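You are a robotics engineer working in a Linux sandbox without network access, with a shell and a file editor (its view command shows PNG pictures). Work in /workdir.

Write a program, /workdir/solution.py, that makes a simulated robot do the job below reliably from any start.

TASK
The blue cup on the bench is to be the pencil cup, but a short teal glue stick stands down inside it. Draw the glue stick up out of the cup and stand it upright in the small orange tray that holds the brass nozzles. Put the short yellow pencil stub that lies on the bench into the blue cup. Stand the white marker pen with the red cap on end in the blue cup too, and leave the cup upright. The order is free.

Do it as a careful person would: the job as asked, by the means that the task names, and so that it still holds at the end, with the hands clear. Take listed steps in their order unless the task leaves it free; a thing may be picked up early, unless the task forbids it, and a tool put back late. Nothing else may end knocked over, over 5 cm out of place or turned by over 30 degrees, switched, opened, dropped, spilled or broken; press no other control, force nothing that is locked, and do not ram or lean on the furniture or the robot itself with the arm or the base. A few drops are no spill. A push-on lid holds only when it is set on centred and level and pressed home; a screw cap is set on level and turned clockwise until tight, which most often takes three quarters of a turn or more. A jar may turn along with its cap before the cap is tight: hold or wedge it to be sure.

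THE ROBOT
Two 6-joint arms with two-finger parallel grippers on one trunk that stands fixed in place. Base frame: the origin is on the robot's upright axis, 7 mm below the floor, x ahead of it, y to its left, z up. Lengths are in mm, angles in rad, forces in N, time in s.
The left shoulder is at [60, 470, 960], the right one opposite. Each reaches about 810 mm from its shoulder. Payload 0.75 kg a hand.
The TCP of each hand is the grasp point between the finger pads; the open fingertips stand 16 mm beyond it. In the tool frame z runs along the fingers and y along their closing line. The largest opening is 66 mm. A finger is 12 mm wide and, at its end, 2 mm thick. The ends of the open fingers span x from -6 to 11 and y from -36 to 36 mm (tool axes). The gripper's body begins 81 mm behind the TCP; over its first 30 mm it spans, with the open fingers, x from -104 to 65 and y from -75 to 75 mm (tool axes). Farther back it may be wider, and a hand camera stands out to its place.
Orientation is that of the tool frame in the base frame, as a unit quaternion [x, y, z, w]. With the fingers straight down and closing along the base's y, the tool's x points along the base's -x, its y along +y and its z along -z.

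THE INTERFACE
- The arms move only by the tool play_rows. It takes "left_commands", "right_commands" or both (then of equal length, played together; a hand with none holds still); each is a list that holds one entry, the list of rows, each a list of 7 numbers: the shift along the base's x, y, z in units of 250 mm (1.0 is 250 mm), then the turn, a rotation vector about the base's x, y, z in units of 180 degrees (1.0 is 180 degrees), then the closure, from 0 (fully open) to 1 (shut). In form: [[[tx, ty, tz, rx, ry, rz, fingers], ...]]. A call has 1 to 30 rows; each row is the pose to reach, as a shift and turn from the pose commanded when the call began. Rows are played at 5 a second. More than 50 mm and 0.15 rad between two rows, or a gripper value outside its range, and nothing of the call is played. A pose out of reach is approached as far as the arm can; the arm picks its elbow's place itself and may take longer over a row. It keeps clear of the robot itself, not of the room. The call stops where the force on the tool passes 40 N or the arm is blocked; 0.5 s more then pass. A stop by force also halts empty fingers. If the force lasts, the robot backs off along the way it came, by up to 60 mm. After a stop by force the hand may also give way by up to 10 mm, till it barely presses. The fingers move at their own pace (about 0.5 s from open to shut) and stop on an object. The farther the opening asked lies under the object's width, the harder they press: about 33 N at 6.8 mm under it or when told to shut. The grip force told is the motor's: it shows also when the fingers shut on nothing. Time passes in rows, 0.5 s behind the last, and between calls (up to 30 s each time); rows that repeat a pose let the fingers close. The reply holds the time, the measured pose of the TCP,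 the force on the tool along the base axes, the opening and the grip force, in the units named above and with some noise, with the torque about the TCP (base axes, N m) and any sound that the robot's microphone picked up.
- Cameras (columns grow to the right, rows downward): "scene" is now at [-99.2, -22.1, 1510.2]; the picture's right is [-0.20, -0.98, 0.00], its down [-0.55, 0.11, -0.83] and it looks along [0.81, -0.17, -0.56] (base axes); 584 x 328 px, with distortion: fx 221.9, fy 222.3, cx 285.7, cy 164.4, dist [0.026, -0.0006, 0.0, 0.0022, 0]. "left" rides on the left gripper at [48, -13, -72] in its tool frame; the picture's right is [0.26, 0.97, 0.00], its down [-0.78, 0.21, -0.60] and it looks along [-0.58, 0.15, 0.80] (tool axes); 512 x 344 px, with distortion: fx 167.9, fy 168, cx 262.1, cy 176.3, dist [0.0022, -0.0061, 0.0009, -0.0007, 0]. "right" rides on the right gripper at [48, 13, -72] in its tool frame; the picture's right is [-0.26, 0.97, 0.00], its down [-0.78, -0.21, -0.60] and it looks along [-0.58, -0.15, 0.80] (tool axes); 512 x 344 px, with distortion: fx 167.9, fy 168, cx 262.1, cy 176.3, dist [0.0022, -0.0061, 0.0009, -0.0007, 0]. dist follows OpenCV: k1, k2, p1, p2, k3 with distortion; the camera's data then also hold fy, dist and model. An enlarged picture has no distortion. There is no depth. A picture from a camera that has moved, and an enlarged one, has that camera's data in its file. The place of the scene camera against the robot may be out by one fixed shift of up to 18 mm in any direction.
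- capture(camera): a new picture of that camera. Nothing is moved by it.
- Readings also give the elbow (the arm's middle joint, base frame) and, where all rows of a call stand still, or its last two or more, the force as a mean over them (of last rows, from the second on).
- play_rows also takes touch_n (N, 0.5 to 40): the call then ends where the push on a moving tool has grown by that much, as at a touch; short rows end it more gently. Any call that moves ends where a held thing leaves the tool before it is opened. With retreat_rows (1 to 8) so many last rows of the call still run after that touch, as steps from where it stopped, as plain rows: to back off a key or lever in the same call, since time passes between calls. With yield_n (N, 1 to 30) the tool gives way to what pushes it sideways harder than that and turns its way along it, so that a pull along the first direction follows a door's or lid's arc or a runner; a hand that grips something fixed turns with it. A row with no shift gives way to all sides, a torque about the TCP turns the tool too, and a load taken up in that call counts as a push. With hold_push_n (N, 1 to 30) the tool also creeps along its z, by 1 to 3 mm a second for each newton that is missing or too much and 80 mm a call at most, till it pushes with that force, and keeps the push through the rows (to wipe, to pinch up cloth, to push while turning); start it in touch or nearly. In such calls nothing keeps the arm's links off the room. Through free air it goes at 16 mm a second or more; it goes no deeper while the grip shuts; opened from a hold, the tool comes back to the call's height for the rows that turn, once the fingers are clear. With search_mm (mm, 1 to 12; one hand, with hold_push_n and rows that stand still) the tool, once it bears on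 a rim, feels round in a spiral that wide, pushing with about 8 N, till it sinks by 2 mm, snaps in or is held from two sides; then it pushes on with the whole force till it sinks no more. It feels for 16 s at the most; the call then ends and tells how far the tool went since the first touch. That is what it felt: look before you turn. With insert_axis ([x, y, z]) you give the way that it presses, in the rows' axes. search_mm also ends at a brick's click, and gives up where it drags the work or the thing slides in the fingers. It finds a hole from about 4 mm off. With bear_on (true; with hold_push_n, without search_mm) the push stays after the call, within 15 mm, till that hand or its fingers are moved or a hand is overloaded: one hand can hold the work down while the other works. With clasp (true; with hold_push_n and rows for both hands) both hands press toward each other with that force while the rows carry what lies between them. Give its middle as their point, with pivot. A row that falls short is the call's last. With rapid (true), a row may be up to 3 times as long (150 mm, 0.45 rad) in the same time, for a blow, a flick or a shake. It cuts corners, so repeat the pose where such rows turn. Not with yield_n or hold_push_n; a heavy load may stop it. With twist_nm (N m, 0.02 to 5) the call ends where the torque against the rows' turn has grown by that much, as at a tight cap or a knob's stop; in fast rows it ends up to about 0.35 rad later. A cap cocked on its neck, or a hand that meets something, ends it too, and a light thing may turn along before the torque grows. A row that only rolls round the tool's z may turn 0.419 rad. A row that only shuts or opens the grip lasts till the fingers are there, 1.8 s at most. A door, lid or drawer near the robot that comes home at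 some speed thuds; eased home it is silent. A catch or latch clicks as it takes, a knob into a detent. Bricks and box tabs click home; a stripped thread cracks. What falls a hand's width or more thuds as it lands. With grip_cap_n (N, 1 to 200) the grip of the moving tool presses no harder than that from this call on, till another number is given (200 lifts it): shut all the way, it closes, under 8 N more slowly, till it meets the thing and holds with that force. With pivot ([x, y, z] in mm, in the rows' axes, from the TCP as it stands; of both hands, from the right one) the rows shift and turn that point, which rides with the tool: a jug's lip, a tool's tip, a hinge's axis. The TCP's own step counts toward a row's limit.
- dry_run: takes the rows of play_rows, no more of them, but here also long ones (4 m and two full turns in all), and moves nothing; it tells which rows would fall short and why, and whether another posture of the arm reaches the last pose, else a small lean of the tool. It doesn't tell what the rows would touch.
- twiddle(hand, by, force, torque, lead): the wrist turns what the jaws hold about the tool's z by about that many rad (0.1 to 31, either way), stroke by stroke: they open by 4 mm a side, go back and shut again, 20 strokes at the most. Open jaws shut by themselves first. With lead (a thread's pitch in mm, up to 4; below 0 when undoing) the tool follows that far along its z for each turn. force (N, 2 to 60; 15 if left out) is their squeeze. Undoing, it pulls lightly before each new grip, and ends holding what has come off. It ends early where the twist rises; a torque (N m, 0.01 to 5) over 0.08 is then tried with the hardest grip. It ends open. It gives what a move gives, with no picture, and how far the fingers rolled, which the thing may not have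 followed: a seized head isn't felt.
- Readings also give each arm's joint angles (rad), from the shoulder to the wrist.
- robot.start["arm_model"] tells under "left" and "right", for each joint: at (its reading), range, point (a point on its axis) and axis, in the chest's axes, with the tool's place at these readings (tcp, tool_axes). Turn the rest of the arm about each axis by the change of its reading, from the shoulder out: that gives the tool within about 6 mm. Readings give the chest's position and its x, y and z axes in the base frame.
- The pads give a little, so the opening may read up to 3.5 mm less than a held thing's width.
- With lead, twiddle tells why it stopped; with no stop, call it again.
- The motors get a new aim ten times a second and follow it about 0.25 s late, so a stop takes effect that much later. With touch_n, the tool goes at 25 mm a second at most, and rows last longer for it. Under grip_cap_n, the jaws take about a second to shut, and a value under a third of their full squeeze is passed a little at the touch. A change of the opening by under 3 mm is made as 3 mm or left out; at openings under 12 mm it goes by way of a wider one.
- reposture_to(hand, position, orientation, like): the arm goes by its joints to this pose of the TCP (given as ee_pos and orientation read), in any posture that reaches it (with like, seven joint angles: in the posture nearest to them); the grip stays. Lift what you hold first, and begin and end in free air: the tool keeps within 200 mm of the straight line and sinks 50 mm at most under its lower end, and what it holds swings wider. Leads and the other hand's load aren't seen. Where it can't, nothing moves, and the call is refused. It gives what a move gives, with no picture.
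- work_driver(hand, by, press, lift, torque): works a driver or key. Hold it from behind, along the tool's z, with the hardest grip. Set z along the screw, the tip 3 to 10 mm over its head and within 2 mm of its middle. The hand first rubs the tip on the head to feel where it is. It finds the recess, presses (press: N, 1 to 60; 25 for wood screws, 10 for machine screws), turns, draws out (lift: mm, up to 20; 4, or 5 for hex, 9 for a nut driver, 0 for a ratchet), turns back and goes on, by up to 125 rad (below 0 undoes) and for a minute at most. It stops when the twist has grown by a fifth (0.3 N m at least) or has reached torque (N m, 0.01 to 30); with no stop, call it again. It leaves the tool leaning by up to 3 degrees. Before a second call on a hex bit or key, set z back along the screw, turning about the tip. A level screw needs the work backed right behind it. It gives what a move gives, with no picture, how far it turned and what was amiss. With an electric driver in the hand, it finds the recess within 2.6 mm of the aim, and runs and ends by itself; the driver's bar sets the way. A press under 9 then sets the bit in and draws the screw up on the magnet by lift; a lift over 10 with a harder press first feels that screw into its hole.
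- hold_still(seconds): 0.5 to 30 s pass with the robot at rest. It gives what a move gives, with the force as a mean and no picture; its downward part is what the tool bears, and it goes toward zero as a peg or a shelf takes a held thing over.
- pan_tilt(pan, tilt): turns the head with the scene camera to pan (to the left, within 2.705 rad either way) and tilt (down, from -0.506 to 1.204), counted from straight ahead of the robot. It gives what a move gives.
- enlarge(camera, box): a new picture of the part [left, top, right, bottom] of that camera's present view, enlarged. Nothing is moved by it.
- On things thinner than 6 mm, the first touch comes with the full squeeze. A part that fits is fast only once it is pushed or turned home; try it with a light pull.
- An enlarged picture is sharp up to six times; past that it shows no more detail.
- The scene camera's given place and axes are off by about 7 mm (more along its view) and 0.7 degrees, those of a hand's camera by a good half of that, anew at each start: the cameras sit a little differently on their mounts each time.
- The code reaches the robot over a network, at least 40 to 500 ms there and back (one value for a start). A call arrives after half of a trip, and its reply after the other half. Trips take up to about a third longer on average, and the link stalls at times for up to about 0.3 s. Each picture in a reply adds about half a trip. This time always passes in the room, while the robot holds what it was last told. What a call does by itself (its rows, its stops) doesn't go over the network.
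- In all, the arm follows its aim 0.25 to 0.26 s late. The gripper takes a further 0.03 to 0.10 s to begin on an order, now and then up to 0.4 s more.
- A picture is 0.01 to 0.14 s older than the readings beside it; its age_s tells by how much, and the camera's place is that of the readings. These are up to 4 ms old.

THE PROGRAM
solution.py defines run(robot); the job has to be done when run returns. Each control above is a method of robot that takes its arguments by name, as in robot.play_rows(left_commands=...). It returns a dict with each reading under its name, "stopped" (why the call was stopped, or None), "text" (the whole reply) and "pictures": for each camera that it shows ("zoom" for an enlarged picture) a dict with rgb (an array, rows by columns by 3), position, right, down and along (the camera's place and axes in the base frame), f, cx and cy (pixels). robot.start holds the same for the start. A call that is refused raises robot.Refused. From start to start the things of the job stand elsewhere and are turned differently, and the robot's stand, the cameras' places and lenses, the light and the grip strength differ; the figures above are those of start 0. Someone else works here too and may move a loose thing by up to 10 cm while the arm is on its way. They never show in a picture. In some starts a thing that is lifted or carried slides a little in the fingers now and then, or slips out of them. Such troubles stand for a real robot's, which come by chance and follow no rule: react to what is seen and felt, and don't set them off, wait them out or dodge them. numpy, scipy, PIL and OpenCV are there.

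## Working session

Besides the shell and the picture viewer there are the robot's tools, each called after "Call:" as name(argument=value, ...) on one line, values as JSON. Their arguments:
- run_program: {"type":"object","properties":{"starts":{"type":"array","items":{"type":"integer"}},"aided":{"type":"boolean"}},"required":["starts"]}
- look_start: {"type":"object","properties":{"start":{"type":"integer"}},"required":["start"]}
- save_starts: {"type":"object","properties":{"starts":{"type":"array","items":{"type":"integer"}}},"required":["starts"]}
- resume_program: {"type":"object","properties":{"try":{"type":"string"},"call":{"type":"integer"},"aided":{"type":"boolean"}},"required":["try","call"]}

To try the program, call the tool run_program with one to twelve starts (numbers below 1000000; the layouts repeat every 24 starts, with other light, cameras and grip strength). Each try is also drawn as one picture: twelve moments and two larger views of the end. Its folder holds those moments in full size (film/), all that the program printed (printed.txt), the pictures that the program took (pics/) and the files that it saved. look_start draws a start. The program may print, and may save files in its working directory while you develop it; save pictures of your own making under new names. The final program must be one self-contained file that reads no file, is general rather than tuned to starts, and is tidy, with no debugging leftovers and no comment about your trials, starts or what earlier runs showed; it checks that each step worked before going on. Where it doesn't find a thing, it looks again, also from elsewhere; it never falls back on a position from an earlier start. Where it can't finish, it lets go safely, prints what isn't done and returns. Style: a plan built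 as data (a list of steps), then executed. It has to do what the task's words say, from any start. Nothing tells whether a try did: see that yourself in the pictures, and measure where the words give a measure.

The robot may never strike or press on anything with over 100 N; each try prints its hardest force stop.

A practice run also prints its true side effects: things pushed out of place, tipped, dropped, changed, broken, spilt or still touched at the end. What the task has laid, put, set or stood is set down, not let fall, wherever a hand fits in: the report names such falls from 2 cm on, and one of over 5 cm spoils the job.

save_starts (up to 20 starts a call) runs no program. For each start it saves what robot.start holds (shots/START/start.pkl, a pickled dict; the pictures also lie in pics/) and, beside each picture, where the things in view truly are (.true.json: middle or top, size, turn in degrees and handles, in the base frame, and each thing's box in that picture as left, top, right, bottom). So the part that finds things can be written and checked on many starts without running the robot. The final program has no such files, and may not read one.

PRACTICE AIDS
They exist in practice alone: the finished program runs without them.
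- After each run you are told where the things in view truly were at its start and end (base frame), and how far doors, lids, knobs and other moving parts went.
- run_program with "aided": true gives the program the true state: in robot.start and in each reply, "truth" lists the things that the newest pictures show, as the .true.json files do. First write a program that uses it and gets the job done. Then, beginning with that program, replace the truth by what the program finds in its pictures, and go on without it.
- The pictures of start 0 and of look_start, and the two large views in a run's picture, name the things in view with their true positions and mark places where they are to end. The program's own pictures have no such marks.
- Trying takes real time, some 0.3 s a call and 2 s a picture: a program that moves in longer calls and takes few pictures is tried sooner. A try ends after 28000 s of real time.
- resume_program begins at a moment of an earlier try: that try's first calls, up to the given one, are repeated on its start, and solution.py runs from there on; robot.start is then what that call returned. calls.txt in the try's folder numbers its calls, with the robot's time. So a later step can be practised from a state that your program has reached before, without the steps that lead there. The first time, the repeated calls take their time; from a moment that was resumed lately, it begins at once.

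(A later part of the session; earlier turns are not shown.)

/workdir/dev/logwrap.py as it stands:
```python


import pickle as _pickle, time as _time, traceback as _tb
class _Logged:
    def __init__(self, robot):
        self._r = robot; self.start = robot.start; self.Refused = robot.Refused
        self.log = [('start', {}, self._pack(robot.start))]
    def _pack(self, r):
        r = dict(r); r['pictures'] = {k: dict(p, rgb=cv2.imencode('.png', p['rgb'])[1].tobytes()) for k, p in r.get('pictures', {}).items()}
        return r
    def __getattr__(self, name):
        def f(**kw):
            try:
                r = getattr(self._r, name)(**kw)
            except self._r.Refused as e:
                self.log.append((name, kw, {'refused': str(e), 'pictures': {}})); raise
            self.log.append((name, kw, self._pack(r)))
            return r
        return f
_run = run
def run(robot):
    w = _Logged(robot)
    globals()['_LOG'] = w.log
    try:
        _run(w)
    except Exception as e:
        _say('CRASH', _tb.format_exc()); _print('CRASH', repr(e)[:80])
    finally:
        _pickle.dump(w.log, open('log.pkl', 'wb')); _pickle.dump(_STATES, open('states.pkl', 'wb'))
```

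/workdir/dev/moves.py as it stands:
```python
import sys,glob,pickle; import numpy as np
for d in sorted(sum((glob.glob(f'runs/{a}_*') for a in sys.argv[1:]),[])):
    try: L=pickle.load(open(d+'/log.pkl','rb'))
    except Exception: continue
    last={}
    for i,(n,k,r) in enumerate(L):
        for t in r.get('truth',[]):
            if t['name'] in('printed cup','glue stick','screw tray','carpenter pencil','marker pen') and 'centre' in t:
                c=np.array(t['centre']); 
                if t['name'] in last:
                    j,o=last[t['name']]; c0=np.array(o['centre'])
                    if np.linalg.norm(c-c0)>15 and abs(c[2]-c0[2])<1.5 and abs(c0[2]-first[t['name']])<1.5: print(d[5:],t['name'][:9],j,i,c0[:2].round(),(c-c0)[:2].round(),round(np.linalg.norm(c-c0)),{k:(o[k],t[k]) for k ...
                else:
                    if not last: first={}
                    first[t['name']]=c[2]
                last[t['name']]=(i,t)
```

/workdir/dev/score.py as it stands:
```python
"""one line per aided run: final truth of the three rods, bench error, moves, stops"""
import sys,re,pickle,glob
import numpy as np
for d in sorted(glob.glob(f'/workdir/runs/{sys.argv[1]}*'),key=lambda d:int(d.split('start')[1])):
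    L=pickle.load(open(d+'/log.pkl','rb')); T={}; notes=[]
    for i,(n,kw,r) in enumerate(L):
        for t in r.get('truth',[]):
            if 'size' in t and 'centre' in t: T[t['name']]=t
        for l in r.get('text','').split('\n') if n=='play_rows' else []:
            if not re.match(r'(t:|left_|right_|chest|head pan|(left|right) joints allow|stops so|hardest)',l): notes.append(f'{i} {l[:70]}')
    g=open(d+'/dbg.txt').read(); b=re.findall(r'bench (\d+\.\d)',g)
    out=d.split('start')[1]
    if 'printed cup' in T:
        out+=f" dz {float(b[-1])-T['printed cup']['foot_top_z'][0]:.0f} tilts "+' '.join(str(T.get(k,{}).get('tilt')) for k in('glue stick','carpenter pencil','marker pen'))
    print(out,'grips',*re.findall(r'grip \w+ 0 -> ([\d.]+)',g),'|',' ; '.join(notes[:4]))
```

Call:
run_program(starts=[20,23,51,52,53,54,55,56], aided=true)

```text
start 20: the program ran to its end; ended at 297 s after 193 calls; force stops 0; side effects: none; picture: runs/017_start20/film.png
truly, at the start (base frame, mm): glue stick middle [374.0, -382.0, 923.0], turned 178.0 degrees; screw tray top [475.0, -262.0, 869.0], turned 164.0 degrees; carpenter pencil middle [321.0, -207.0, 869.0], turned 21.0 degrees; printed cup middle [374.0, -382.0, 903.0], turned 178.0 degrees; marker pen middle [310.0, -494.0, 875.0], turned 144.0 degrees; hex driver middle [498.0, -536.0, 872.0], turned 178.0 degrees; ball bearing middle [503.0, -436.0, 869.0], turned 178.0 degrees; ball bearing middle [504.0, -396.0, 869.0], turned 178.0 degrees; printed wheel middle [573.0, -408.0, 872.0], turned 178.0 degrees; screw tray middle [475.0, -262.0, 878.0], turned 164.0 degrees; brass nozzle middle [465.0, -252.0, 874.0], turned 154.0 degrees; brass nozzle middle [489.0, -259.0,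 874.0], turned 154.0 degrees; test cube middle [497.0, -786.0, 881.0], turned -162.0 degrees; sanding block middle [655.0, -361.0, 881.0], turned 178.0 degrees; parts tray middle [635.0, -670.0, 878.0], turned -92.0 degrees
truly, at the end (base frame, mm): glue stick middle [497.0, -286.0, 918.0], turned -167.0 degrees; screw tray top [475.0, -262.0, 869.0], turned 164.0 degrees; carpenter pencil middle [397.0, -387.0, 905.0], turned -108.0 degrees; printed cup middle [378.0, -381.0, 903.0], turned 175.0 degrees; marker pen middle [366.0, -376.0, 942.0], turned -90.0 degrees; ball bearing middle [503.0, -436.0, 869.0], turned 178.0 degrees; ball bearing middle [504.0, -396.0, 869.0], turned 178.0 degrees; hex driver middle [498.0, -536.0, 872.0], turned 178.0 degrees; screw tray middle [475.0, -262.0, 878.0], turned 164.0 degrees; brass nozzle middle [465.0, -251.0, 874.0], turned 154.0 degrees; brass nozzle middle [489.0, -258.0, 874.0], turned 154.0 degrees; printed wheel middle [573.0, -408.0, 872.0], turned 178.0 degrees
truly, parts that move: press ram slides from 0 (shut) to 62 (open) mm: -0 at the start, -0 to -0 on the way, -0 at the end; press lever turns from 0 (shut) to 110 (open) degrees: -0 at the start, -0 to -0 on the way, -0 at the end
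116 mar: the marker pen is not where it was
143 mar: the marker pen slipped out of the fingers

start 23: the program ran to its end; ended at 218 s after 163 calls; force stops 0; side effects: none; picture: runs/017_start23/film.png
truly, at the start (base frame, mm): glue stick middle [518.0, 40.0, 917.0], turned -129.0 degrees; screw tray top [494.0, 220.0, 862.0], turned -151.0 degrees; carpenter pencil middle [434.0, -11.0, 862.0], turned -37.0 degrees; printed cup middle [518.0, 40.0, 897.0], turned -129.0 degrees; marker pen middle [496.0, -96.0, 868.0], turned 169.0 degrees; screw tray middle [494.0, 220.0, 872.0], turned -151.0 degrees; ball bearing middle [607.0, 136.0, 863.0], turned -129.0 degrees
truly, at the end (base frame, mm): glue stick middle [479.0, 192.0, 912.0], turned -153.0 degrees; screw tray top [494.0, 220.0, 862.0], turned -151.0 degrees; carpenter pencil middle [530.0, 63.0, 899.0], turned 154.0 degrees; printed cup middle [519.0, 43.0, 897.0], turned -129.0 degrees; marker pen middle [512.0, 35.0, 936.0], turned 65.0 degrees; brass nozzle middle [480.0, 221.0, 867.0], turned -161.0 degrees; brass nozzle middle [502.0, 232.0, 867.0], turned -161.0 degrees; screw tray middle [494.0, 220.0, 872.0], turned -151.0 degrees; press ram middle [675.0, 428.0, 1022.0], slid to -0.0 (shut 0.0, open 62.0)
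truly, parts that move: press ram slides from 0 (shut) to 62 (open) mm: -0 at the start, -0 to -0 on the way, -0 at the end; press lever turns from 0 (shut) to 110 (open) degrees: -0 at the start, -0 to -0 on the way, -0 at the end

start 51: the program ran to its end; ended at 209 s after 161 calls; force stops 0; side effects: none; picture: runs/017_start51/film.png
truly, at the start (base frame, mm): glue stick middle [505.0, -32.0, 913.0], turned -137.0 degrees; screw tray top [480.0, 138.0, 858.0], turned 98.0 degrees; carpenter pencil middle [321.0, 11.0, 859.0], turned 19.0 degrees; printed cup middle [505.0, -32.0, 893.0], turned -137.0 degrees; marker pen middle [612.0, -243.0, 864.0], turned -166.0 degrees; screw tray middle [480.0, 138.0, 868.0], turned 98.0 degrees; ball bearing middle [606.0, 50.0, 859.0], turned -137.0 degrees
truly, at the end (base frame, mm): glue stick middle [467.0, 108.0, 908.0], turned -174.0 degrees; screw tray top [480.0, 138.0, 858.0], turned 98.0 degrees; carpenter pencil middle [522.0, -20.0, 895.0], turned 127.0 degrees; printed cup middle [506.0, -31.0, 893.0], turned -137.0 degrees; marker pen middle [499.0, -44.0, 932.0], turned -19.0 degrees; brass nozzle middle [486.0, 151.0, 863.0], turned 88.0 degrees
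truly, parts that move: press ram slides from 0 (shut) to 62 (open) mm: -0 at the start, -0 to -0 on the way, -0 at the end; press lever turns from 0 (shut) to 110 (open) degrees: -0 at the start, -0 to -0 on the way, -0 at the end

start 52: the program ran to its end; ended at 200 s after 159 calls; force stops 0; side effects: none; picture: runs/017_start52/film.png
truly, at the start (base frame, mm): glue stick middle [522.0, 30.0, 910.0], turned -134.0 degrees; screw tray top [522.0, 253.0, 856.0], turned -62.0 degrees; carpenter pencil middle [420.0, 27.0, 856.0], turned -56.0 degrees; printed cup middle [522.0, 30.0, 890.0], turned -134.0 degrees; marker pen middle [624.0, -216.0, 862.0], turned 166.0 degrees; screw tray middle [522.0, 253.0, 865.0], turned -62.0 degrees; ball bearing middle [620.0, 116.0, 856.0], turned -134.0 degrees; ball bearing middle [649.0, 88.0, 856.0], turned -134.0 degrees; printed wheel middle [677.0, 159.0, 859.0], turned -134.0 degrees
truly, at the end (base frame, mm): glue stick middle [527.0, 284.0, 905.0], turned -142.0 degrees; screw tray top [522.0, 253.0, 856.0], turned -62.0 degrees; carpenter pencil middle [537.0, 16.0, 892.0], turned 40.0 degrees; printed cup middle [523.0, 30.0, 890.0], turned -135.0 degrees; marker pen middle [515.0, 42.0, 929.0], turned 31.0 degrees; brass nozzle middle [510.0, 261.0, 861.0], turned -72.0 degrees; screw tray middle [522.0, 253.0, 865.0], turned -62.0 degrees; brass nozzle middle [522.0, 238.0, 861.0], turned -72.0 degrees
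truly, parts that move: press ram slides from 0 (shut) to 62 (open) mm: -0 at the start, -0 to -0 on the way, -0 at the end; press lever turns from 0 (shut) to 110 (open) degrees: -0 at the start, -0 to -0 on the way, -0 at the end

start 53: the program ran to its end; ended at 88 s after 81 calls; force stops 0; side effects: none; picture: runs/017_start53/film.png
truly, at the start (base frame, mm): glue stick middle [551.0, 20.0, 919.0], turned -95.0 degrees; screw tray top [407.0, 248.0, 864.0], turned -78.0 degrees; carpenter pencil middle [385.0, 143.0, 865.0], turned -10.0 degrees; printed cup middle [551.0, 20.0, 899.0], turned -95.0 degrees; marker pen middle [638.0, -82.0, 870.0], turned -33.0 degrees; brass nozzle middle [403.0, 234.0, 869.0], turned -88.0 degrees; brass nozzle middle [398.0, 259.0, 869.0], turned -88.0 degrees; screw tray middle [407.0, 248.0, 874.0], turned -78.0 degrees; press ram middle [468.0, 429.0, 1024.0], slid to -0.0 (shut 0.0, open 62.0); press lever middle [509.0, 468.0, 1121.0], turned to -0.0 degrees (shut 0.0, open 110.0); sanding block middle [547.0, 302.0, 876.0], turned -95.0 degrees; ball bearing middle [573.0, 149.0, 865.0], turned -95.0 degrees; printed wheel middle [589.0, 217.0, 867.0], turned -95.0 degrees; ball bearing middle [613.0, 145.0, 865.0], turned -95.0 degrees; cleaning cloth middle [295.0, 295.0, 727.0], its own corners [[300.0, 408.0, 648.0], [281.0, 181.0, 656.0], [294.0, 188.0, 656.0], [306.0, 415.0, 663.0]], 9% lying open
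truly, at the end (base frame, mm): glue stick middle [418.0, 277.0, 914.0], turned 6.0 degrees; screw tray top [408.0, 248.0, 864.0], turned -78.0 degrees; carpenter pencil middle [376.0, 53.0, 865.0], turned -9.0 degrees; printed cup middle [551.0, 20.0, 899.0], turned -95.0 degrees; marker pen middle [638.0, -82.0, 870.0], turned -33.0 degrees; brass nozzle middle [403.0, 234.0, 869.0], turned -88.0 degrees; screw tray middle [408.0, 248.0, 874.0], turned -78.0 degrees; brass nozzle middle [398.0, 259.0, 869.0], turned -88.0 degrees; ball bearing middle [573.0, 149.0, 865.0], turned -95.0 degrees; ball bearing middle [613.0, 145.0, 865.0], turned -95.0 degrees; printed wheel middle [589.0, 217.0, 867.0], turned -95.0 degrees; sanding block middle [547.0, 302.0, 876.0], turned -95.0 degrees; cleaning cloth middle [295.0, 295.0, 727.0], its own corners [[300.0, 408.0, 648.0], [281.0, 181.0, 656.0], [294.0, 188.0, 656.0], [306.0, 415.0, 663.0]], 9% lying open; hex driver middle [712.0, 134.0, 867.0], turned -95.0 degrees; press ram middle [468.0, 429.0, 1024.0], slid to -0.0 (shut 0.0, open 62.0); steel cup middle [637.0, 414.0, 891.0], turned -95.0 degrees
truly, parts that move: press ram slides from 0 (shut) to 62 (open) mm: -0 at the start, -0 to -0 on the way, -0 at the end; press lever turns from 0 (shut) to 110 (open) degrees: -0 at the start, -0 to -0 on the way, -0 at the end
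81 pen: the pencil stub is not where it was
81 pen: the way is out of the left arm's reach
81 pen: the way is out of the left arm's reach
81 pen: the way is out of the left arm's reach
81 pen: the way is out of the left arm's reach
81 pen: the way is out of the left arm's reach
81 pen: the way is out of the left arm's reach
81 pen: the way is out of the left arm's reach
81 mar: the way is out of the left arm's reach
81 mar: the way is out of the left arm's reach
81 mar: the way is out of the left arm's reach
81 mar: the way is out of the left arm's reach
81 mar: the way is out of the left arm's reach
81 mar: the way is out of the left arm's reach
81 mar: the way is out of the left arm's reach
81 mar: the way is out of the left arm's reach
81 glu: the way is out of the left arm's reach
81 glu: the way is out of the left arm's reach
81 glu: the way is out of the left arm's reach
81 glu: the way is out of the left arm's reach
81 glu: the way is out of the left arm's reach
81 glu: the way is out of the left arm's reach
81 glu: the way is out of the left arm's reach
81 glu: the way is out of the left arm's reach
81 glu: NOT done, the way is out of the left arm's reach
81 pen: NOT done, the way is out of the left arm's reach
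81 mar: NOT done, the way is out of the left arm's reach

start 54: the program ran to its end; ended at 266 s after 204 calls; force stops 0; side effects: none; picture: runs/017_start54/film.png
truly, at the start (base frame, mm): glue stick middle [547.0, 23.0, 927.0], turned -129.0 degrees; screw tray top [538.0, 267.0, 872.0], turned 63.0 degrees; carpenter pencil middle [433.0, 115.0, 873.0], turned -136.0 degrees; printed cup middle [547.0, 23.0, 907.0], turned -129.0 degrees; marker pen middle [567.0, -138.0, 878.0], turned 117.0 degrees; screw tray middle [538.0, 267.0, 882.0], turned 63.0 degrees; ball bearing middle [638.0, 117.0, 873.0], turned -129.0 degrees
truly, at the end (base frame, mm): glue stick middle [512.0, 254.0, 922.0], turned -6.0 degrees; carpenter pencil middle [564.0, 8.0, 909.0], turned 51.0 degrees; printed cup middle [548.0, 22.0, 907.0], turned -129.0 degrees; marker pen middle [539.0, 30.0, 946.0], turned 43.0 degrees; screw tray middle [538.0, 267.0, 882.0], turned 63.0 degrees; press ram middle [709.0, 408.0, 1032.0], slid to -0.0 (shut 0.0, open 62.0)
truly, parts that move: press ram slides from 0 (shut) to 62 (open) mm: -0 at the start, -0 to -0 on the way, -0 at the end; press lever turns from 0 (shut) to 110 (open) degrees: -0 at the start, -0 to -0 on the way, -0 at the end
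89 pen: the pencil stub slipped out of the fingers
108 pen: the pencil stub is not where it was

start 55: the program ran to its end; ended at 203 s after 158 calls; force stops 0; side effects: none; picture: runs/017_start55/film.png
truly, at the start (base frame, mm): glue stick middle [541.0, 64.0, 926.0], turned -134.0 degrees; screw tray top [578.0, 307.0, 872.0], turned -125.0 degrees; carpenter pencil middle [478.0, 137.0, 872.0], turned -9.0 degrees; printed cup middle [541.0, 64.0, 906.0], turned -134.0 degrees; marker pen middle [485.0, 5.0, 878.0], turned -33.0 degrees; screw tray middle [578.0, 307.0, 881.0], turned -125.0 degrees; ball bearing middle [639.0, 151.0, 872.0], turned -134.0 degrees
truly, at the end (base frame, mm): glue stick middle [607.0, 320.0, 921.0], turned -84.0 degrees; screw tray top [578.0, 307.0, 872.0], turned -125.0 degrees; carpenter pencil middle [561.0, 57.0, 909.0], turned -109.0 degrees; printed cup middle [542.0, 64.0, 906.0], turned -134.0 degrees; marker pen middle [530.0, 65.0, 945.0], turned -13.0 degrees; brass nozzle middle [565.0, 301.0, 877.0], turned -135.0 degrees; brass nozzle middle [579.0, 322.0, 877.0], turned -135.0 degrees; screw tray middle [578.0, 307.0, 881.0], turned -125.0 degrees
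truly, parts that move: press ram slides from 0 (shut) to 62 (open) mm: -0 at the start, -0 to -0 on the way, -0 at the end; press lever turns from 0 (shut) to 110 (open) degrees: -0 at the start, -0 to -0 on the way, -0 at the end

start 56: the program ran to its end; ended at 279 s after 162 calls; force stops 0; side effects: none; picture: runs/017_start56/film.png
truly, at the start (base frame, mm): glue stick middle [504.0, -10.0, 926.0], turned -128.0 degrees; screw tray top [450.0, 192.0, 871.0], turned -85.0 degrees; carpenter pencil middle [454.0, -77.0, 872.0], turned 13.0 degrees; printed cup middle [504.0, -10.0, 906.0], turned -128.0 degrees; marker pen middle [511.0, -165.0, 878.0], turned 22.0 degrees; screw tray middle [450.0, 192.0, 881.0], turned -85.0 degrees; ball bearing middle [592.0, 86.0, 872.0], turned -128.0 degrees; ball bearing middle [623.0, 61.0, 872.0], turned -128.0 degrees
truly, at the end (base frame, mm): glue stick middle [465.0, 220.0, 921.0], turned -75.0 degrees; screw tray top [450.0, 192.0, 871.0], turned -85.0 degrees; carpenter pencil middle [520.0, 8.0, 908.0], turned 137.0 degrees; printed cup middle [505.0, -7.0, 906.0], turned -128.0 degrees; marker pen middle [494.0, -10.0, 945.0], turned 9.0 degrees; brass nozzle middle [442.0, 203.0, 877.0], turned -95.0 degrees; press ram middle [657.0, 378.0, 1031.0], slid to -0.0 (shut 0.0, open 62.0); screw tray middle [450.0, 192.0, 881.0], turned -85.0 degrees; brass nozzle middle [444.0, 178.0, 877.0], turned -95.0 degrees; press lever middle [712.0, 389.0, 1129.0], turned to -0.0 degrees (shut 0.0, open 110.0); cleaning cloth middle [439.0, 360.0, 734.0], its own corners [[504.0, 452.0, 656.0], [365.0, 272.0, 663.0], [379.0, 271.0, 664.0], [513.0, 454.0, 670.0]], 9% lying open
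truly, parts that move: press ram slides from 0 (shut) to 62 (open) mm: -0 at the start, -0 to -0 on the way, -0 at the end; press lever turns from 0 (shut) to 110 (open) degrees: -0 at the start, -0 to -0 on the way, -0 at the end
```

```bash
cd /workdir && r=$(ls runs | tail -1 | cut -c1-3); python3 dev/score.py $r; python3 dev/moves.py $r
```

```text
20 dz 4 tilts 0 71 90 grips 23.6 12.0 18.8 15.8 | 143 stopped in row 15 (right hand): the held thing left the tool; the comm
23 dz 3 tilts 0 74 89 grips 23.5 12.0 19.0 | 
51 dz 2 tilts 0 71 89 grips 23.3 12.0 18.6 | 
52 dz -0 tilts 0 71 90 grips 23.6 11.9 19.0 | 
53 dz 4 tilts 0 0 0 grips 23.2 | 
54 dz 2 tilts 0 72 90 grips 23.5 11.6 11.9 15.6 | 89 stopped in row 6 (left hand): the held thing left the tool; the comman
55 dz -3 tilts 0 72 91 grips 23.4 11.8 15.7 | 
56 dz 3 tilts 0 72 90 grips 23.1 12.0 15.5 | 
017_start20 marker pe 113 114 [ 310. -494.] [ 68. -66.] 95 {'yaw': (144.0, 144.0)}
017_start53 carpenter 78 79 [385. 143.] [ -9. -90.] 90 {'yaw': (-10.0, -9.0)}
017_start54 carpenter 105 106 [429. 116.] [-42. -62.] 75 {'yaw': (-139.0, -124.0)}
```

```bash
cd /workdir && ls && cat build.sh && wc -l parts/* && cat parts/e_arm.py
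```

```text
build.sh
dev
parts
pics
runs
sheet.py
shots
solution.py
start0
tab.py
#!/bin/bash
# ./build.sh        -> final solution.py ; ./build.sh dev -> with logging and overlays
cd /workdir
if [ "$1" = dev ]; then cat parts/[a-z]_*.py dev/draw.py dev/hooks.py dev/logwrap.py > solution.py; else cat parts/[a-z]_*.py > solution.py; fi
cat parts/[a-z]_*.py dev/draw.py > dev/sol.py
python3 -c "import ast;ast.parse(open('solution.py').read())" && wc -l solution.py
  141 parts/a_geometry.py
  141 parts/b_things.py
  160 parts/c_vision.py
  344 parts/d_world.py
  205 parts/e_arm.py
  221 parts/f_eyes.py
  140 parts/g_grasp.py
  259 parts/h_job.py
 1611 total


# -------------------------------------------------------------------------------------------------------- arms

class Dropped(Trouble):
    """The held thing has left the fingers."""


class Arm:
    """Drives one arm. The commands lead the soft joints by their sag and their friction."""
    FRICTION = np.array([2.6, 10.5, 5.3, 2.2, 2.8, 4.0]) / 1000
    SOFTNESS = np.array([1, 1, 0.52, 0.55, 0.55, 1.75]) / 1000
    MOST_TRIM = np.array([15, 18, 18, 20, 20, 25]) / 1000
    CLOSE_ENOUGH = np.array([1.0, 1.2, 2.0, 4.0, 4.0, 8.0]) / 1000
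    LEAST_BEND = np.array([-np.pi, -np.pi, 0.42, -np.pi, 0.2, -np.pi])    # so that elbow and wrist can't flip over

    def __init__(self, robot, world, side):
        self.robot, self.world, self.side, self.chain = robot, world, side, world.chains[side]
        self.command = self.chain.forward(self.joints - self.sag(self.joints))
        self.closure = 1 - min(self.opening / FULL_OPENING, 1)
        self.limits = np.maximum(self.chain.range[:, 0] + 0.06, self.LEAST_BEND), self.chain.range[:, 1] - 0.06
        self.heading = np.zeros(6)    # the way each joint last went
        self.trim = np.zeros(6)       # what the model of sag and friction has lately missed

    @property
    def joints(self):
        return self.world.joints[self.side]

    @property
    def opening(self):
        return self.world.openings[self.side]

    @property
    def tool(self):
        return self.world.tool(self.side)

    @property
    def load(self):
        return self.world.held_by(self.side)

    def sag(self, joints):
        q = joints + 1e-4 * np.eye(7, 6)
        tool = self.chain.forward(q)
        energy = (15.5 * np.cos(q[:, 1] + self.chain.crook) + 8.4 * np.cos(q[:, 1] + q[:, 2])
                  + 13.0 * tool[:, 2, 2] - 2.1 * tool[:, 2, 0])
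        return (energy[6] - energy[:6]) * 1e4 * self.SOFTNESS

    def lead(self, joints):
        sag = self.sag(joints)
        return self.trim - sag + 0.92 * self.heading * (self.FRICTION + 0.36 * np.abs(sag))

    def play(self, poses):
        """Send commanded poses as rows. False if the robot stopped on the way."""
        queue = []
        for start, end in zip([self.command, *poses], poses):
            step = max(norm(end[:3, 3] - start[:3, 3]) / 48, norm(rotvec_of(end[:3, :3] @ start[:3, :3].T)) / 0.145)
            queue += list(between(start, end, np.linspace(0, 1, int(step) + 2)[1:]))
        while queue:
            batch, queue = queue[:20], queue[20:]
            rows = [np.r_[(pose[:3, 3] - self.command[:3, 3]) / 250,
                          rotvec_of(pose[:3, :3] @ self.command[:3, :3].T) / np.pi, self.closure].tolist()
                    for pose in batch]
            reply = self.robot.play_rows(**{self.side + "_commands": [rows]})
            self.world.read(reply)
            self.command = batch[-1]
            if reply["stopped"]:
                self.resume()
                return False
        return True

    def resume(self):
        """A stop leaves the commanded pose where the arm was; the arm has sagged from there since."""
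        self.command = self.chain.forward(self.joints - 0.72 * self.sag(self.joints))

    def check_load(self):
        thing = self.load
        if thing is not None and self.opening < thing.half_x:
            self.world.forget(thing)
            raise Dropped(f"the {thing.name} slipped out of the fingers")

    def reach(self, poses):
        """Joint readings for true poses. Where the joints' limits are in the way, the tool tilts about its place."""
        path = self.world.joints_for(self.side, poses)
        if len(poses) > 1:
            path = np.unwrap(np.vstack([self.joints, path]), axis=0)[1:]
        free = (path > self.limits[0]) & (path < self.limits[1])
        for _ in range(12):
            path = np.clip(path, *self.limits)
            nudged = (path[:, None] + 1e-4 * np.eye(7, 6)).reshape(-1, 6)
            places = self.world.tool(self.side, nudged)[:, :3, 3].reshape(-1, 7, 3)
            misses = poses[:, :3, 3] - places[:, 6]
            if norm(misses).max() < 0.5:
                return path
            slopes = (places[:, :6] - places[:, 6:]) * 1e4 * free[..., None]
            path = path + np.clip((misses[:, None] @ np.linalg.pinv(slopes))[:, 0], -0.1, 0.1)
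        raise Trouble(f"the way is out of the {self.side} arm's reach")

    def follow(self, path, learn=True):
        """Take the joints along a path of readings. The friction alone can stop a call, so it is taken up again."""
        path = np.clip(path, *self.limits)
        for _ in range(4):
            commands, last = [], self.joints
            for joints in path:
                moving = np.abs(joints - last) > self.CLOSE_ENOUGH
                self.heading = np.where(moving, np.sign(joints - last), self.heading)
                if not commands:
                    commands.append(last + self.lead(last))
                last = np.where(moving, joints, last)
                commands.append(last + self.lead(last))
            arrived = self.play(self.chain.forward(np.array(commands + commands[-1:])))
            self.check_load()
            if arrived:
                if learn:
                    self.trim = np.clip(self.trim + 0.7 * (last - self.joints), -self.MOST_TRIM, self.MOST_TRIM)
                return
            path = path[min(np.argmin(norm(path - self.joints)) + 1, len(path) - 1):]
        raise Trouble(f"the {self.side} arm is held up")

    def line(self, *poses, pace=12.0, learn=True):
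        """Move the tool straight through true poses, by about pace a row."""
        way = [self.tool]
        for start, end in zip([self.tool, *poses], poses):
            length = norm(end[:3, 3] - start[:3, 3]) + 150 * norm(rotvec_of(end[:3, :3] @ start[:3, :3].T))
            way += list(between(start, end, np.linspace(0, 1, int(length / pace) + 2)[1:]))
        self.follow(self.reach(np.array(way))[1:], learn)

    def settle(self, pose, within=1.3):
        """Go to a true pose and correct until the tool is there. Its height may be three times as far out."""
        for _ in range(5):
            self.line(pose)
            miss = norm((self.tool - pose)[:3, 3] / [1, 1, 3])
            if miss < within:
                break
        if miss > 4 or norm(rotvec_of((inv(pose) @ self.tool)[:3, :3])) > 0.08:
            raise Trouble(f"the {self.side} hand doesn't get to its place")

    def touch_down(self, pose):
        """Lower the tool through a pose until something bears it, then take the push off."""
        for depth in (3, 6, 9, 12):
            self.line(raised(pose, -depth), pace=3, learn=False)
            if self.tool[2, 3] > pose[2, 3] - depth + 3.5:
                break
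        self.line(raised(self.tool, -1), learn=False)

    def grip(self, opening):
        self.closure = float(np.clip(1 - opening / FULL_OPENING, 0, 1))
        if not self.play([self.command] * 3):
            self.play([self.command] * 3)

    def body(self, opening=None):
        """Points on the hand, in the tool frame."""
        return np.concatenate(hand_parts(self.side, self.opening if opening is None else opening))

    def gap_to_press(self, joints):
        """How far the forearm and the hand are from the press, for many joint readings."""
        if self.world.press is None:
            return np.full(len(joints), 1e3)
        hand = apply(self.chain.forward(joints), np.outer([0, -100, -self.chain.hand], UP))
        fore = hand[:, 2:] + np.array([[0.25], [0.5]]) * (self.chain.elbow(joints)[:, None] - hand[:, 2:])
        spans = norm((np.concatenate([hand, fore], axis=1) - self.world.press)[..., :2])
        return (spans - [30, 80, 45, 30, 30]).min(axis=1) - PRESS_RADIUS

    def swing(self, goal):
        """A path of the joints to a goal. The waist turns early or late where that gives the press more room."""
        shares = np.linspace(0, 1, 25)[:, None]
        paths = [self.joints + (goal - self.joints) * np.c_[waist, np.tile(shares, 5)]
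                 for waist in (shares, shares ** 3, 1 - (1 - shares) ** 3)]
        return min(paths, key=lambda path: shortfall(self.gap_to_press(path), 50, 1).sum())

    def travel(self, goal):
        """Go to joint readings on an arc that keeps the hand and its load clear of the things and the bench."""
        world, load, points = self.world, self.load, self.body()
        if load is not None:
            points = np.concatenate([points, apply(inv(self.tool) @ world.pose(load), load.hull[::3])])
        lifts = np.arange(0, 0.62, 0.03)
        path = self.swing(goal)
        tools = world.tool(self.side, (path[:, None] - np.outer(lifts, np.eye(6)[1])).reshape(-1, 6))
        swept = apply(tools, points).reshape(len(path), len(lifts), -1, 3)
        room = np.minimum(world.distance(swept, [load]), swept[..., 2] - world.bench() - 20).min(axis=-1)
        gone = np.r_[0, np.cumsum(norm(np.diff(swept[:, 0], axis=0)).max(axis=-1))]
        wanted = np.minimum(30, np.minimum(room[0, 0] + 0.3 * gone, room[-1, 0] + 0.3 * (gone[-1] - gone)) - 0.1)
        lift = lifts[np.argmax(room >= np.minimum(wanted, room.max(axis=1))[:, None], axis=1)]
        path[:, 1] -= np.minimum(np.maximum.accumulate(lift), np.maximum.accumulate(lift[::-1])[::-1])
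        poses = self.chain.forward(path)
        turns = norm(rotvec_of(poses[1:, :3, :3] @ np.swapaxes(poses[:-1, :3, :3], 1, 2)))
        rows = np.r_[0, np.cumsum(np.maximum(norm(np.diff(poses[:, :3, 3], axis=0)) / 22, turns / 0.11) + 1e-6)]
        speed = np.minimum(1, 0.35 * (1 + np.arange(int(rows[-1]) + 3)))
        marks = np.cumsum(np.minimum(speed, speed[::-1]))
        self.follow(np.array([np.interp(marks * rows[-1] / marks[-1], rows, joint) for joint in path.T]).T)

    def travel_to(self, pose):
        self.travel(self.reach(pose[None])[0])

    def withdraw(self):
        """Get the hand out from among the things."""
        if self.tool[2, 3] < self.world.bench() + 170:
            back = backed(self.tool, 30 if self.load is None else 0)
            self.line(back, raised(back, 60 if self.load is None else 85))

    def park(self, bearing=0.1):
        """Fold the arm in front of its shoulder, out of the head's view of the work."""
        goal = np.array([bearing, -0.49, 1.8, 0.0, 1.75, 0.0])
        if np.abs(goal - self.joints).max() > 0.08:
            self.withdraw()
            self.travel(goal)
```

```bash
cd /workdir && cat parts/h_job.py
```

```text
# --------------------------------------------------------------------------------------------------------- job

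@dataclass(frozen=True)
class Step:
    """Bring a rod into a vessel."""
    aim: str
    rod: Rod
    vessel: Thing
    spots: Callable    # where it may be let go
    lean: float        # how far it may lean in the end

    @property
    def sticks_out(self):
        return self.rod.length > self.vessel.length


PLAN = [
    Step("stand the glue stick in the tray", GLUE, TRAY, standing, lean=0.1),
    Step("put the pencil stub into the cup", PENCIL, CUP, leaning, lean=np.pi / 2),
    Step("stand the marker pen in the cup", MARKER, CUP, partial(standing, leans=(0, -0.12, 0.12, -0.25, 0.25)), lean=0.7),
]


class Job:
    ATTEMPTS = 8

    def __init__(self, robot):
        self.robot, self.world = robot, World(robot.start)
        self.eyes = Eyes(robot, self.world)
        self.arms = [Arm(robot, self.world, side) for side in SIDES]
        self.taken_from = None    # the pose of the rod that was grasped last
        self.done = set()

    def park(self, bearing=0.1, but=None):
        for arm in self.arms:
            if arm is not but:
                arm.park(bearing)

    def turn_head(self, pan, tilt):
        self.robot.pan_tilt(pan=float(pan), tilt=float(tilt))
        self.world.belief.loosen("scene", 0.5 * np.array(SCENE_ERROR))
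        self.eyes.wide("scene")

    def peer_into(self, vessel):
        """Bring a free hand's camera over a vessel. Returns its arm."""
        world = self.world
        leans = spins(24)[:, None] @ frame(turn_y(np.pi - np.array([0.3, 0.55, 0.8])))
        tools = (shift(world.pose(vessel)[:3, 3] + 175 * UP) @ leans[:, :, None] @ spins(18)).reshape(-1, 4, 4)
        choices = []
        for arm in self.arms:
            aside = norm((tools @ world.mounts[arm.side] - tools)[:, :2, 3])
            costs = awkwardness(arm, tools) + (aside / 25) ** 2 + 1e3 * (arm.load is not None)
            choices.append((costs.min(), arm, tools[costs.argmin()]))
        _, arm, tool = min(choices, key=lambda choice: choice[0])
        self.park(but=arm)
        arm.grip(FULL_OPENING)
        arm.travel_to(tool)
        return arm

    def vantages(self):
        """Set up one way of looking after another, and yield the camera for it."""
        self.park()
        yield "scene"
        for vessel in VESSELS:
            if vessel in self.world.berths:
                arm = self.peer_into(vessel)
                self.world.observe(self.eyes.wide(arm.side))
                yield arm.side
        self.park(bearing=0.8)
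        yield "scene"
        self.park()
        for pan in (0.7, -0.7, 0.0):
            self.turn_head(pan, 0.8)
            yield "scene"

    def find(self, thing):
        if not any(self.eyes.seek(camera, thing) for camera in self.vantages()):
            raise Missing(f"the {thing.name} is nowhere to be seen")

    def survey(self, rods):
        """Learn how the hands' cameras sit, and find the press and the things."""
        start = self.robot.start
        self.park()
        for arm in self.arms:
            shots = [(start["pictures"][arm.side], start[arm.side + "_grip_width"])]
            for opening in (FULL_OPENING, 48, 30):
                arm.grip(opening)
                shots.append((self.robot.capture(camera=arm.side)["pictures"][arm.side], arm.opening))
            self.eyes.gauge_mount(arm.side, shots)
        self.find(CUP)
        self.eyes.spot_press()
        for thing in (TRAY, *rods):
            with suppress(Missing):
                self.find(thing)

    def holds_good(self, step):
        lean = tilt_of(self.world.pose(step.rod))
        if len(step.rod.ends()) > 1:
            lean = min(lean, np.pi - lean)
        return self.world.vessel_of(step.rod) is step.vessel and lean <= step.lean

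    def pick(self, step):
        """Take the step's rod up. Returns the arm that holds it."""
        world, rod = self.world, step.rod
        grasp = best_grasp(self.arms, world, rod, step.vessel, step.spots(world, rod, step.vessel))
        arm, source, berth = grasp.arm, world.vessel_of(rod), world.berths[rod]

        def goal(back=0):
            tool = backed(world.pose(rod) @ grasp.hold, back)
            return eased(arm, tool, tool[:3, 3], max(back - 5, 0) / 150)

        def check(arrived=False):
            self.eyes.watch(arm.side, rod, arrived=arrived)
            if world.berths[rod] is not berth or grasp.crowding(rod) + awkwardness(arm, goal()[None]) > grasp.cost + 15:
                raise Trouble(f"the {rod.name} needs another grasp")

        self.park(but=arm)
        arm.grip(grasp.opening)
        far = goal(70)
        arm.travel_to(lookout(arm, raised(far, max(world.bench() + 120 - far[2, 3], 0)), rod))
        check(arrived=True)
        arm.travel_to(goal(60))
        check()
        arm.line(goal(25))
        check()
        arm.settle(goal(15), within=2)
        if lies(world.pose(rod)):
            arm.grip(grasp.span + 12)
            arm.settle(goal(5))
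            arm.touch_down(goal())
            if abs(arm.tool[2, 1]) > 0.25:
                arm.grip(grasp.span + 5)
                arm.touch_down(goal())
        else:
            arm.settle(goal())
        arm.grip(0)
        if not 2 * rod.half_y - 4 < arm.opening < 2 * rod.half_y + 5:
            raise Trouble(f"the fingers didn't close on the {rod.name}")
        world.grasped(rod, arm.side)
        self.taken_from = world.pose(rod)
        height = 25 + (source.length if source else 0)
        arm.line(eased(arm, raised(arm.tool, height), world.pose(rod)[:3, 3] + height * UP, height / 500), pace=8)
        return arm

    def place(self, step, arm):
        """Set the held rod down in the step's vessel, let go and draw back."""
        world, rod, vessel = self.world, step.rod, step.vessel
        end = max(rod.ends(), key=lambda end: norm((inv(arm.tool) @ world.pose(rod) @ end)[:3, 3]))

        def hold():
            return inv(world.pose(rod) @ end) @ arm.tool

        def goal(height):
            foot = raised(world.pose(vessel) @ spot, height)
            return eased(arm, foot @ hold(), foot[:3, 3], max(height - 15, 0) / 350)

        def choose_spot():
            cost, best = best_release(arm, rod, hold(), vessel, step.spots(world, rod, vessel))
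            if cost > WORST_COST + 20:
                self.put_back()
                raise Trouble(f"the hand can't bring the {rod.name} into the {vessel.name}")
            return best

        spot, rim = choose_spot(), vessel.length - vessel.floor
        self.park(but=arm)
        arm.travel_to(lookout(arm, goal(95), vessel))
        views = self.eyes.watch(arm.side, vessel, rod, arrived=True)
        for earlier in self.done:
            if earlier.vessel is vessel and earlier.rod not in world.berths:
                self.eyes.seek_in(views, earlier.rod, vessel)
        spot = choose_spot()
        arm.travel_to(goal(rim + 15))
        self.eyes.watch(arm.side, vessel, rod)
        arm.settle(goal(rim + 8), within=2.5)
        arm.line(goal(12), pace=7)
        self.eyes.watch(arm.side, *((vessel, rod) if step.sticks_out else (vessel,)))
        if norm((goal(12) - arm.tool)[:2, 3]) > 8:
            raise Trouble(f"the {rod.name} is off its spot")
        arm.settle(goal(6))
        arm.touch_down(goal(0))
        if arm.tool[2, 3] > goal(7)[2, 3]:
            raise Trouble(f"the {rod.name} doesn't reach the floor of the {vessel.name}")
        self.let_go(arm, pivot=end[2, 3], roomy=step.sticks_out)

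    def let_go(self, arm, pivot=0.0, roomy=False):
        """Ease the fingers off the held rod, wider where there is room, and take the hand away."""
        world, rod = self.world, arm.load
        world.put(rod, world.pose(rod), LEANING, partial(world.tool, arm.side), pivot=pivot)
        for play in (RELEASE_PLAY, 3 * RELEASE_PLAY)[:1 + roomy]:
            arm.grip(2 * rod.half_y + play)
        arm.line(backed(arm.tool, 25), pace=5)
        arm.park()

    def put_back(self):
        """Set a rod that is still in a hand down where it was taken."""
        for arm in self.arms:
            if arm.load is not None:
                tool = self.taken_from @ inv(self.world.pose(arm.load)) @ arm.tool
                arm.travel_to(eased(arm, raised(tool, 85), self.taken_from[:3, 3] + 85 * UP, 0.2))
                arm.line(raised(tool, 5), pace=7)
                arm.touch_down(tool)
                self.let_go(arm)

    def recover(self):
        self.world.doubt()
        for arm in self.arms:
            if arm.load is None and arm.closure > 0.9:
                arm.grip(arm.opening + RELEASE_PLAY)
            arm.withdraw()

    def attempt(self, step):
        """Look whether a step holds and, if it doesn't, have one go at it. True only if it was seen to hold."""
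        self.find(step.vessel)
        arm = next((arm for arm in self.arms if arm.load is step.rod), None)
        if arm is None:
            self.find(step.rod)
            if self.holds_good(step):
                self.done.add(step)
                return True
            arm = self.pick(step)
        self.place(step, arm)
        return False

    def carry_out(self, step):
        """Work at a step until it is seen to hold. Returns what is amiss, or None."""
        for _ in range(self.ATTEMPTS):
            try:
                if self.attempt(step):
                    return None
                amiss = Trouble("it wasn't seen to hold")
            except (Trouble, self.robot.Refused) as trouble:
                amiss = trouble
                print(f"{step.aim}: {trouble}")
                with suppress(Trouble, self.robot.Refused):
                    self.recover()
            if isinstance(amiss, Missing):
                break
        with suppress(Trouble, self.robot.Refused):
            self.put_back()
        return amiss

    def execute(self, plan):
        """Do the steps, then see again to those whose rod stands out of its vessel and so may have been upset."""
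        with suppress(Trouble, self.robot.Refused):
            self.survey([step.rod for step in plan])
        amiss = {step: self.carry_out(step) for step in plan}
        for step in plan:
            if amiss[step] is None and step.sticks_out:
                amiss[step] = self.carry_out(step)
        with suppress(Trouble, self.robot.Refused):
            self.park()
        for step in plan:
            print(f"{step.aim}: " + ("done" if amiss[step] is None else f"NOT done, {amiss[step]}"))


def run(robot):
    Job(robot).execute(PLAN)
```

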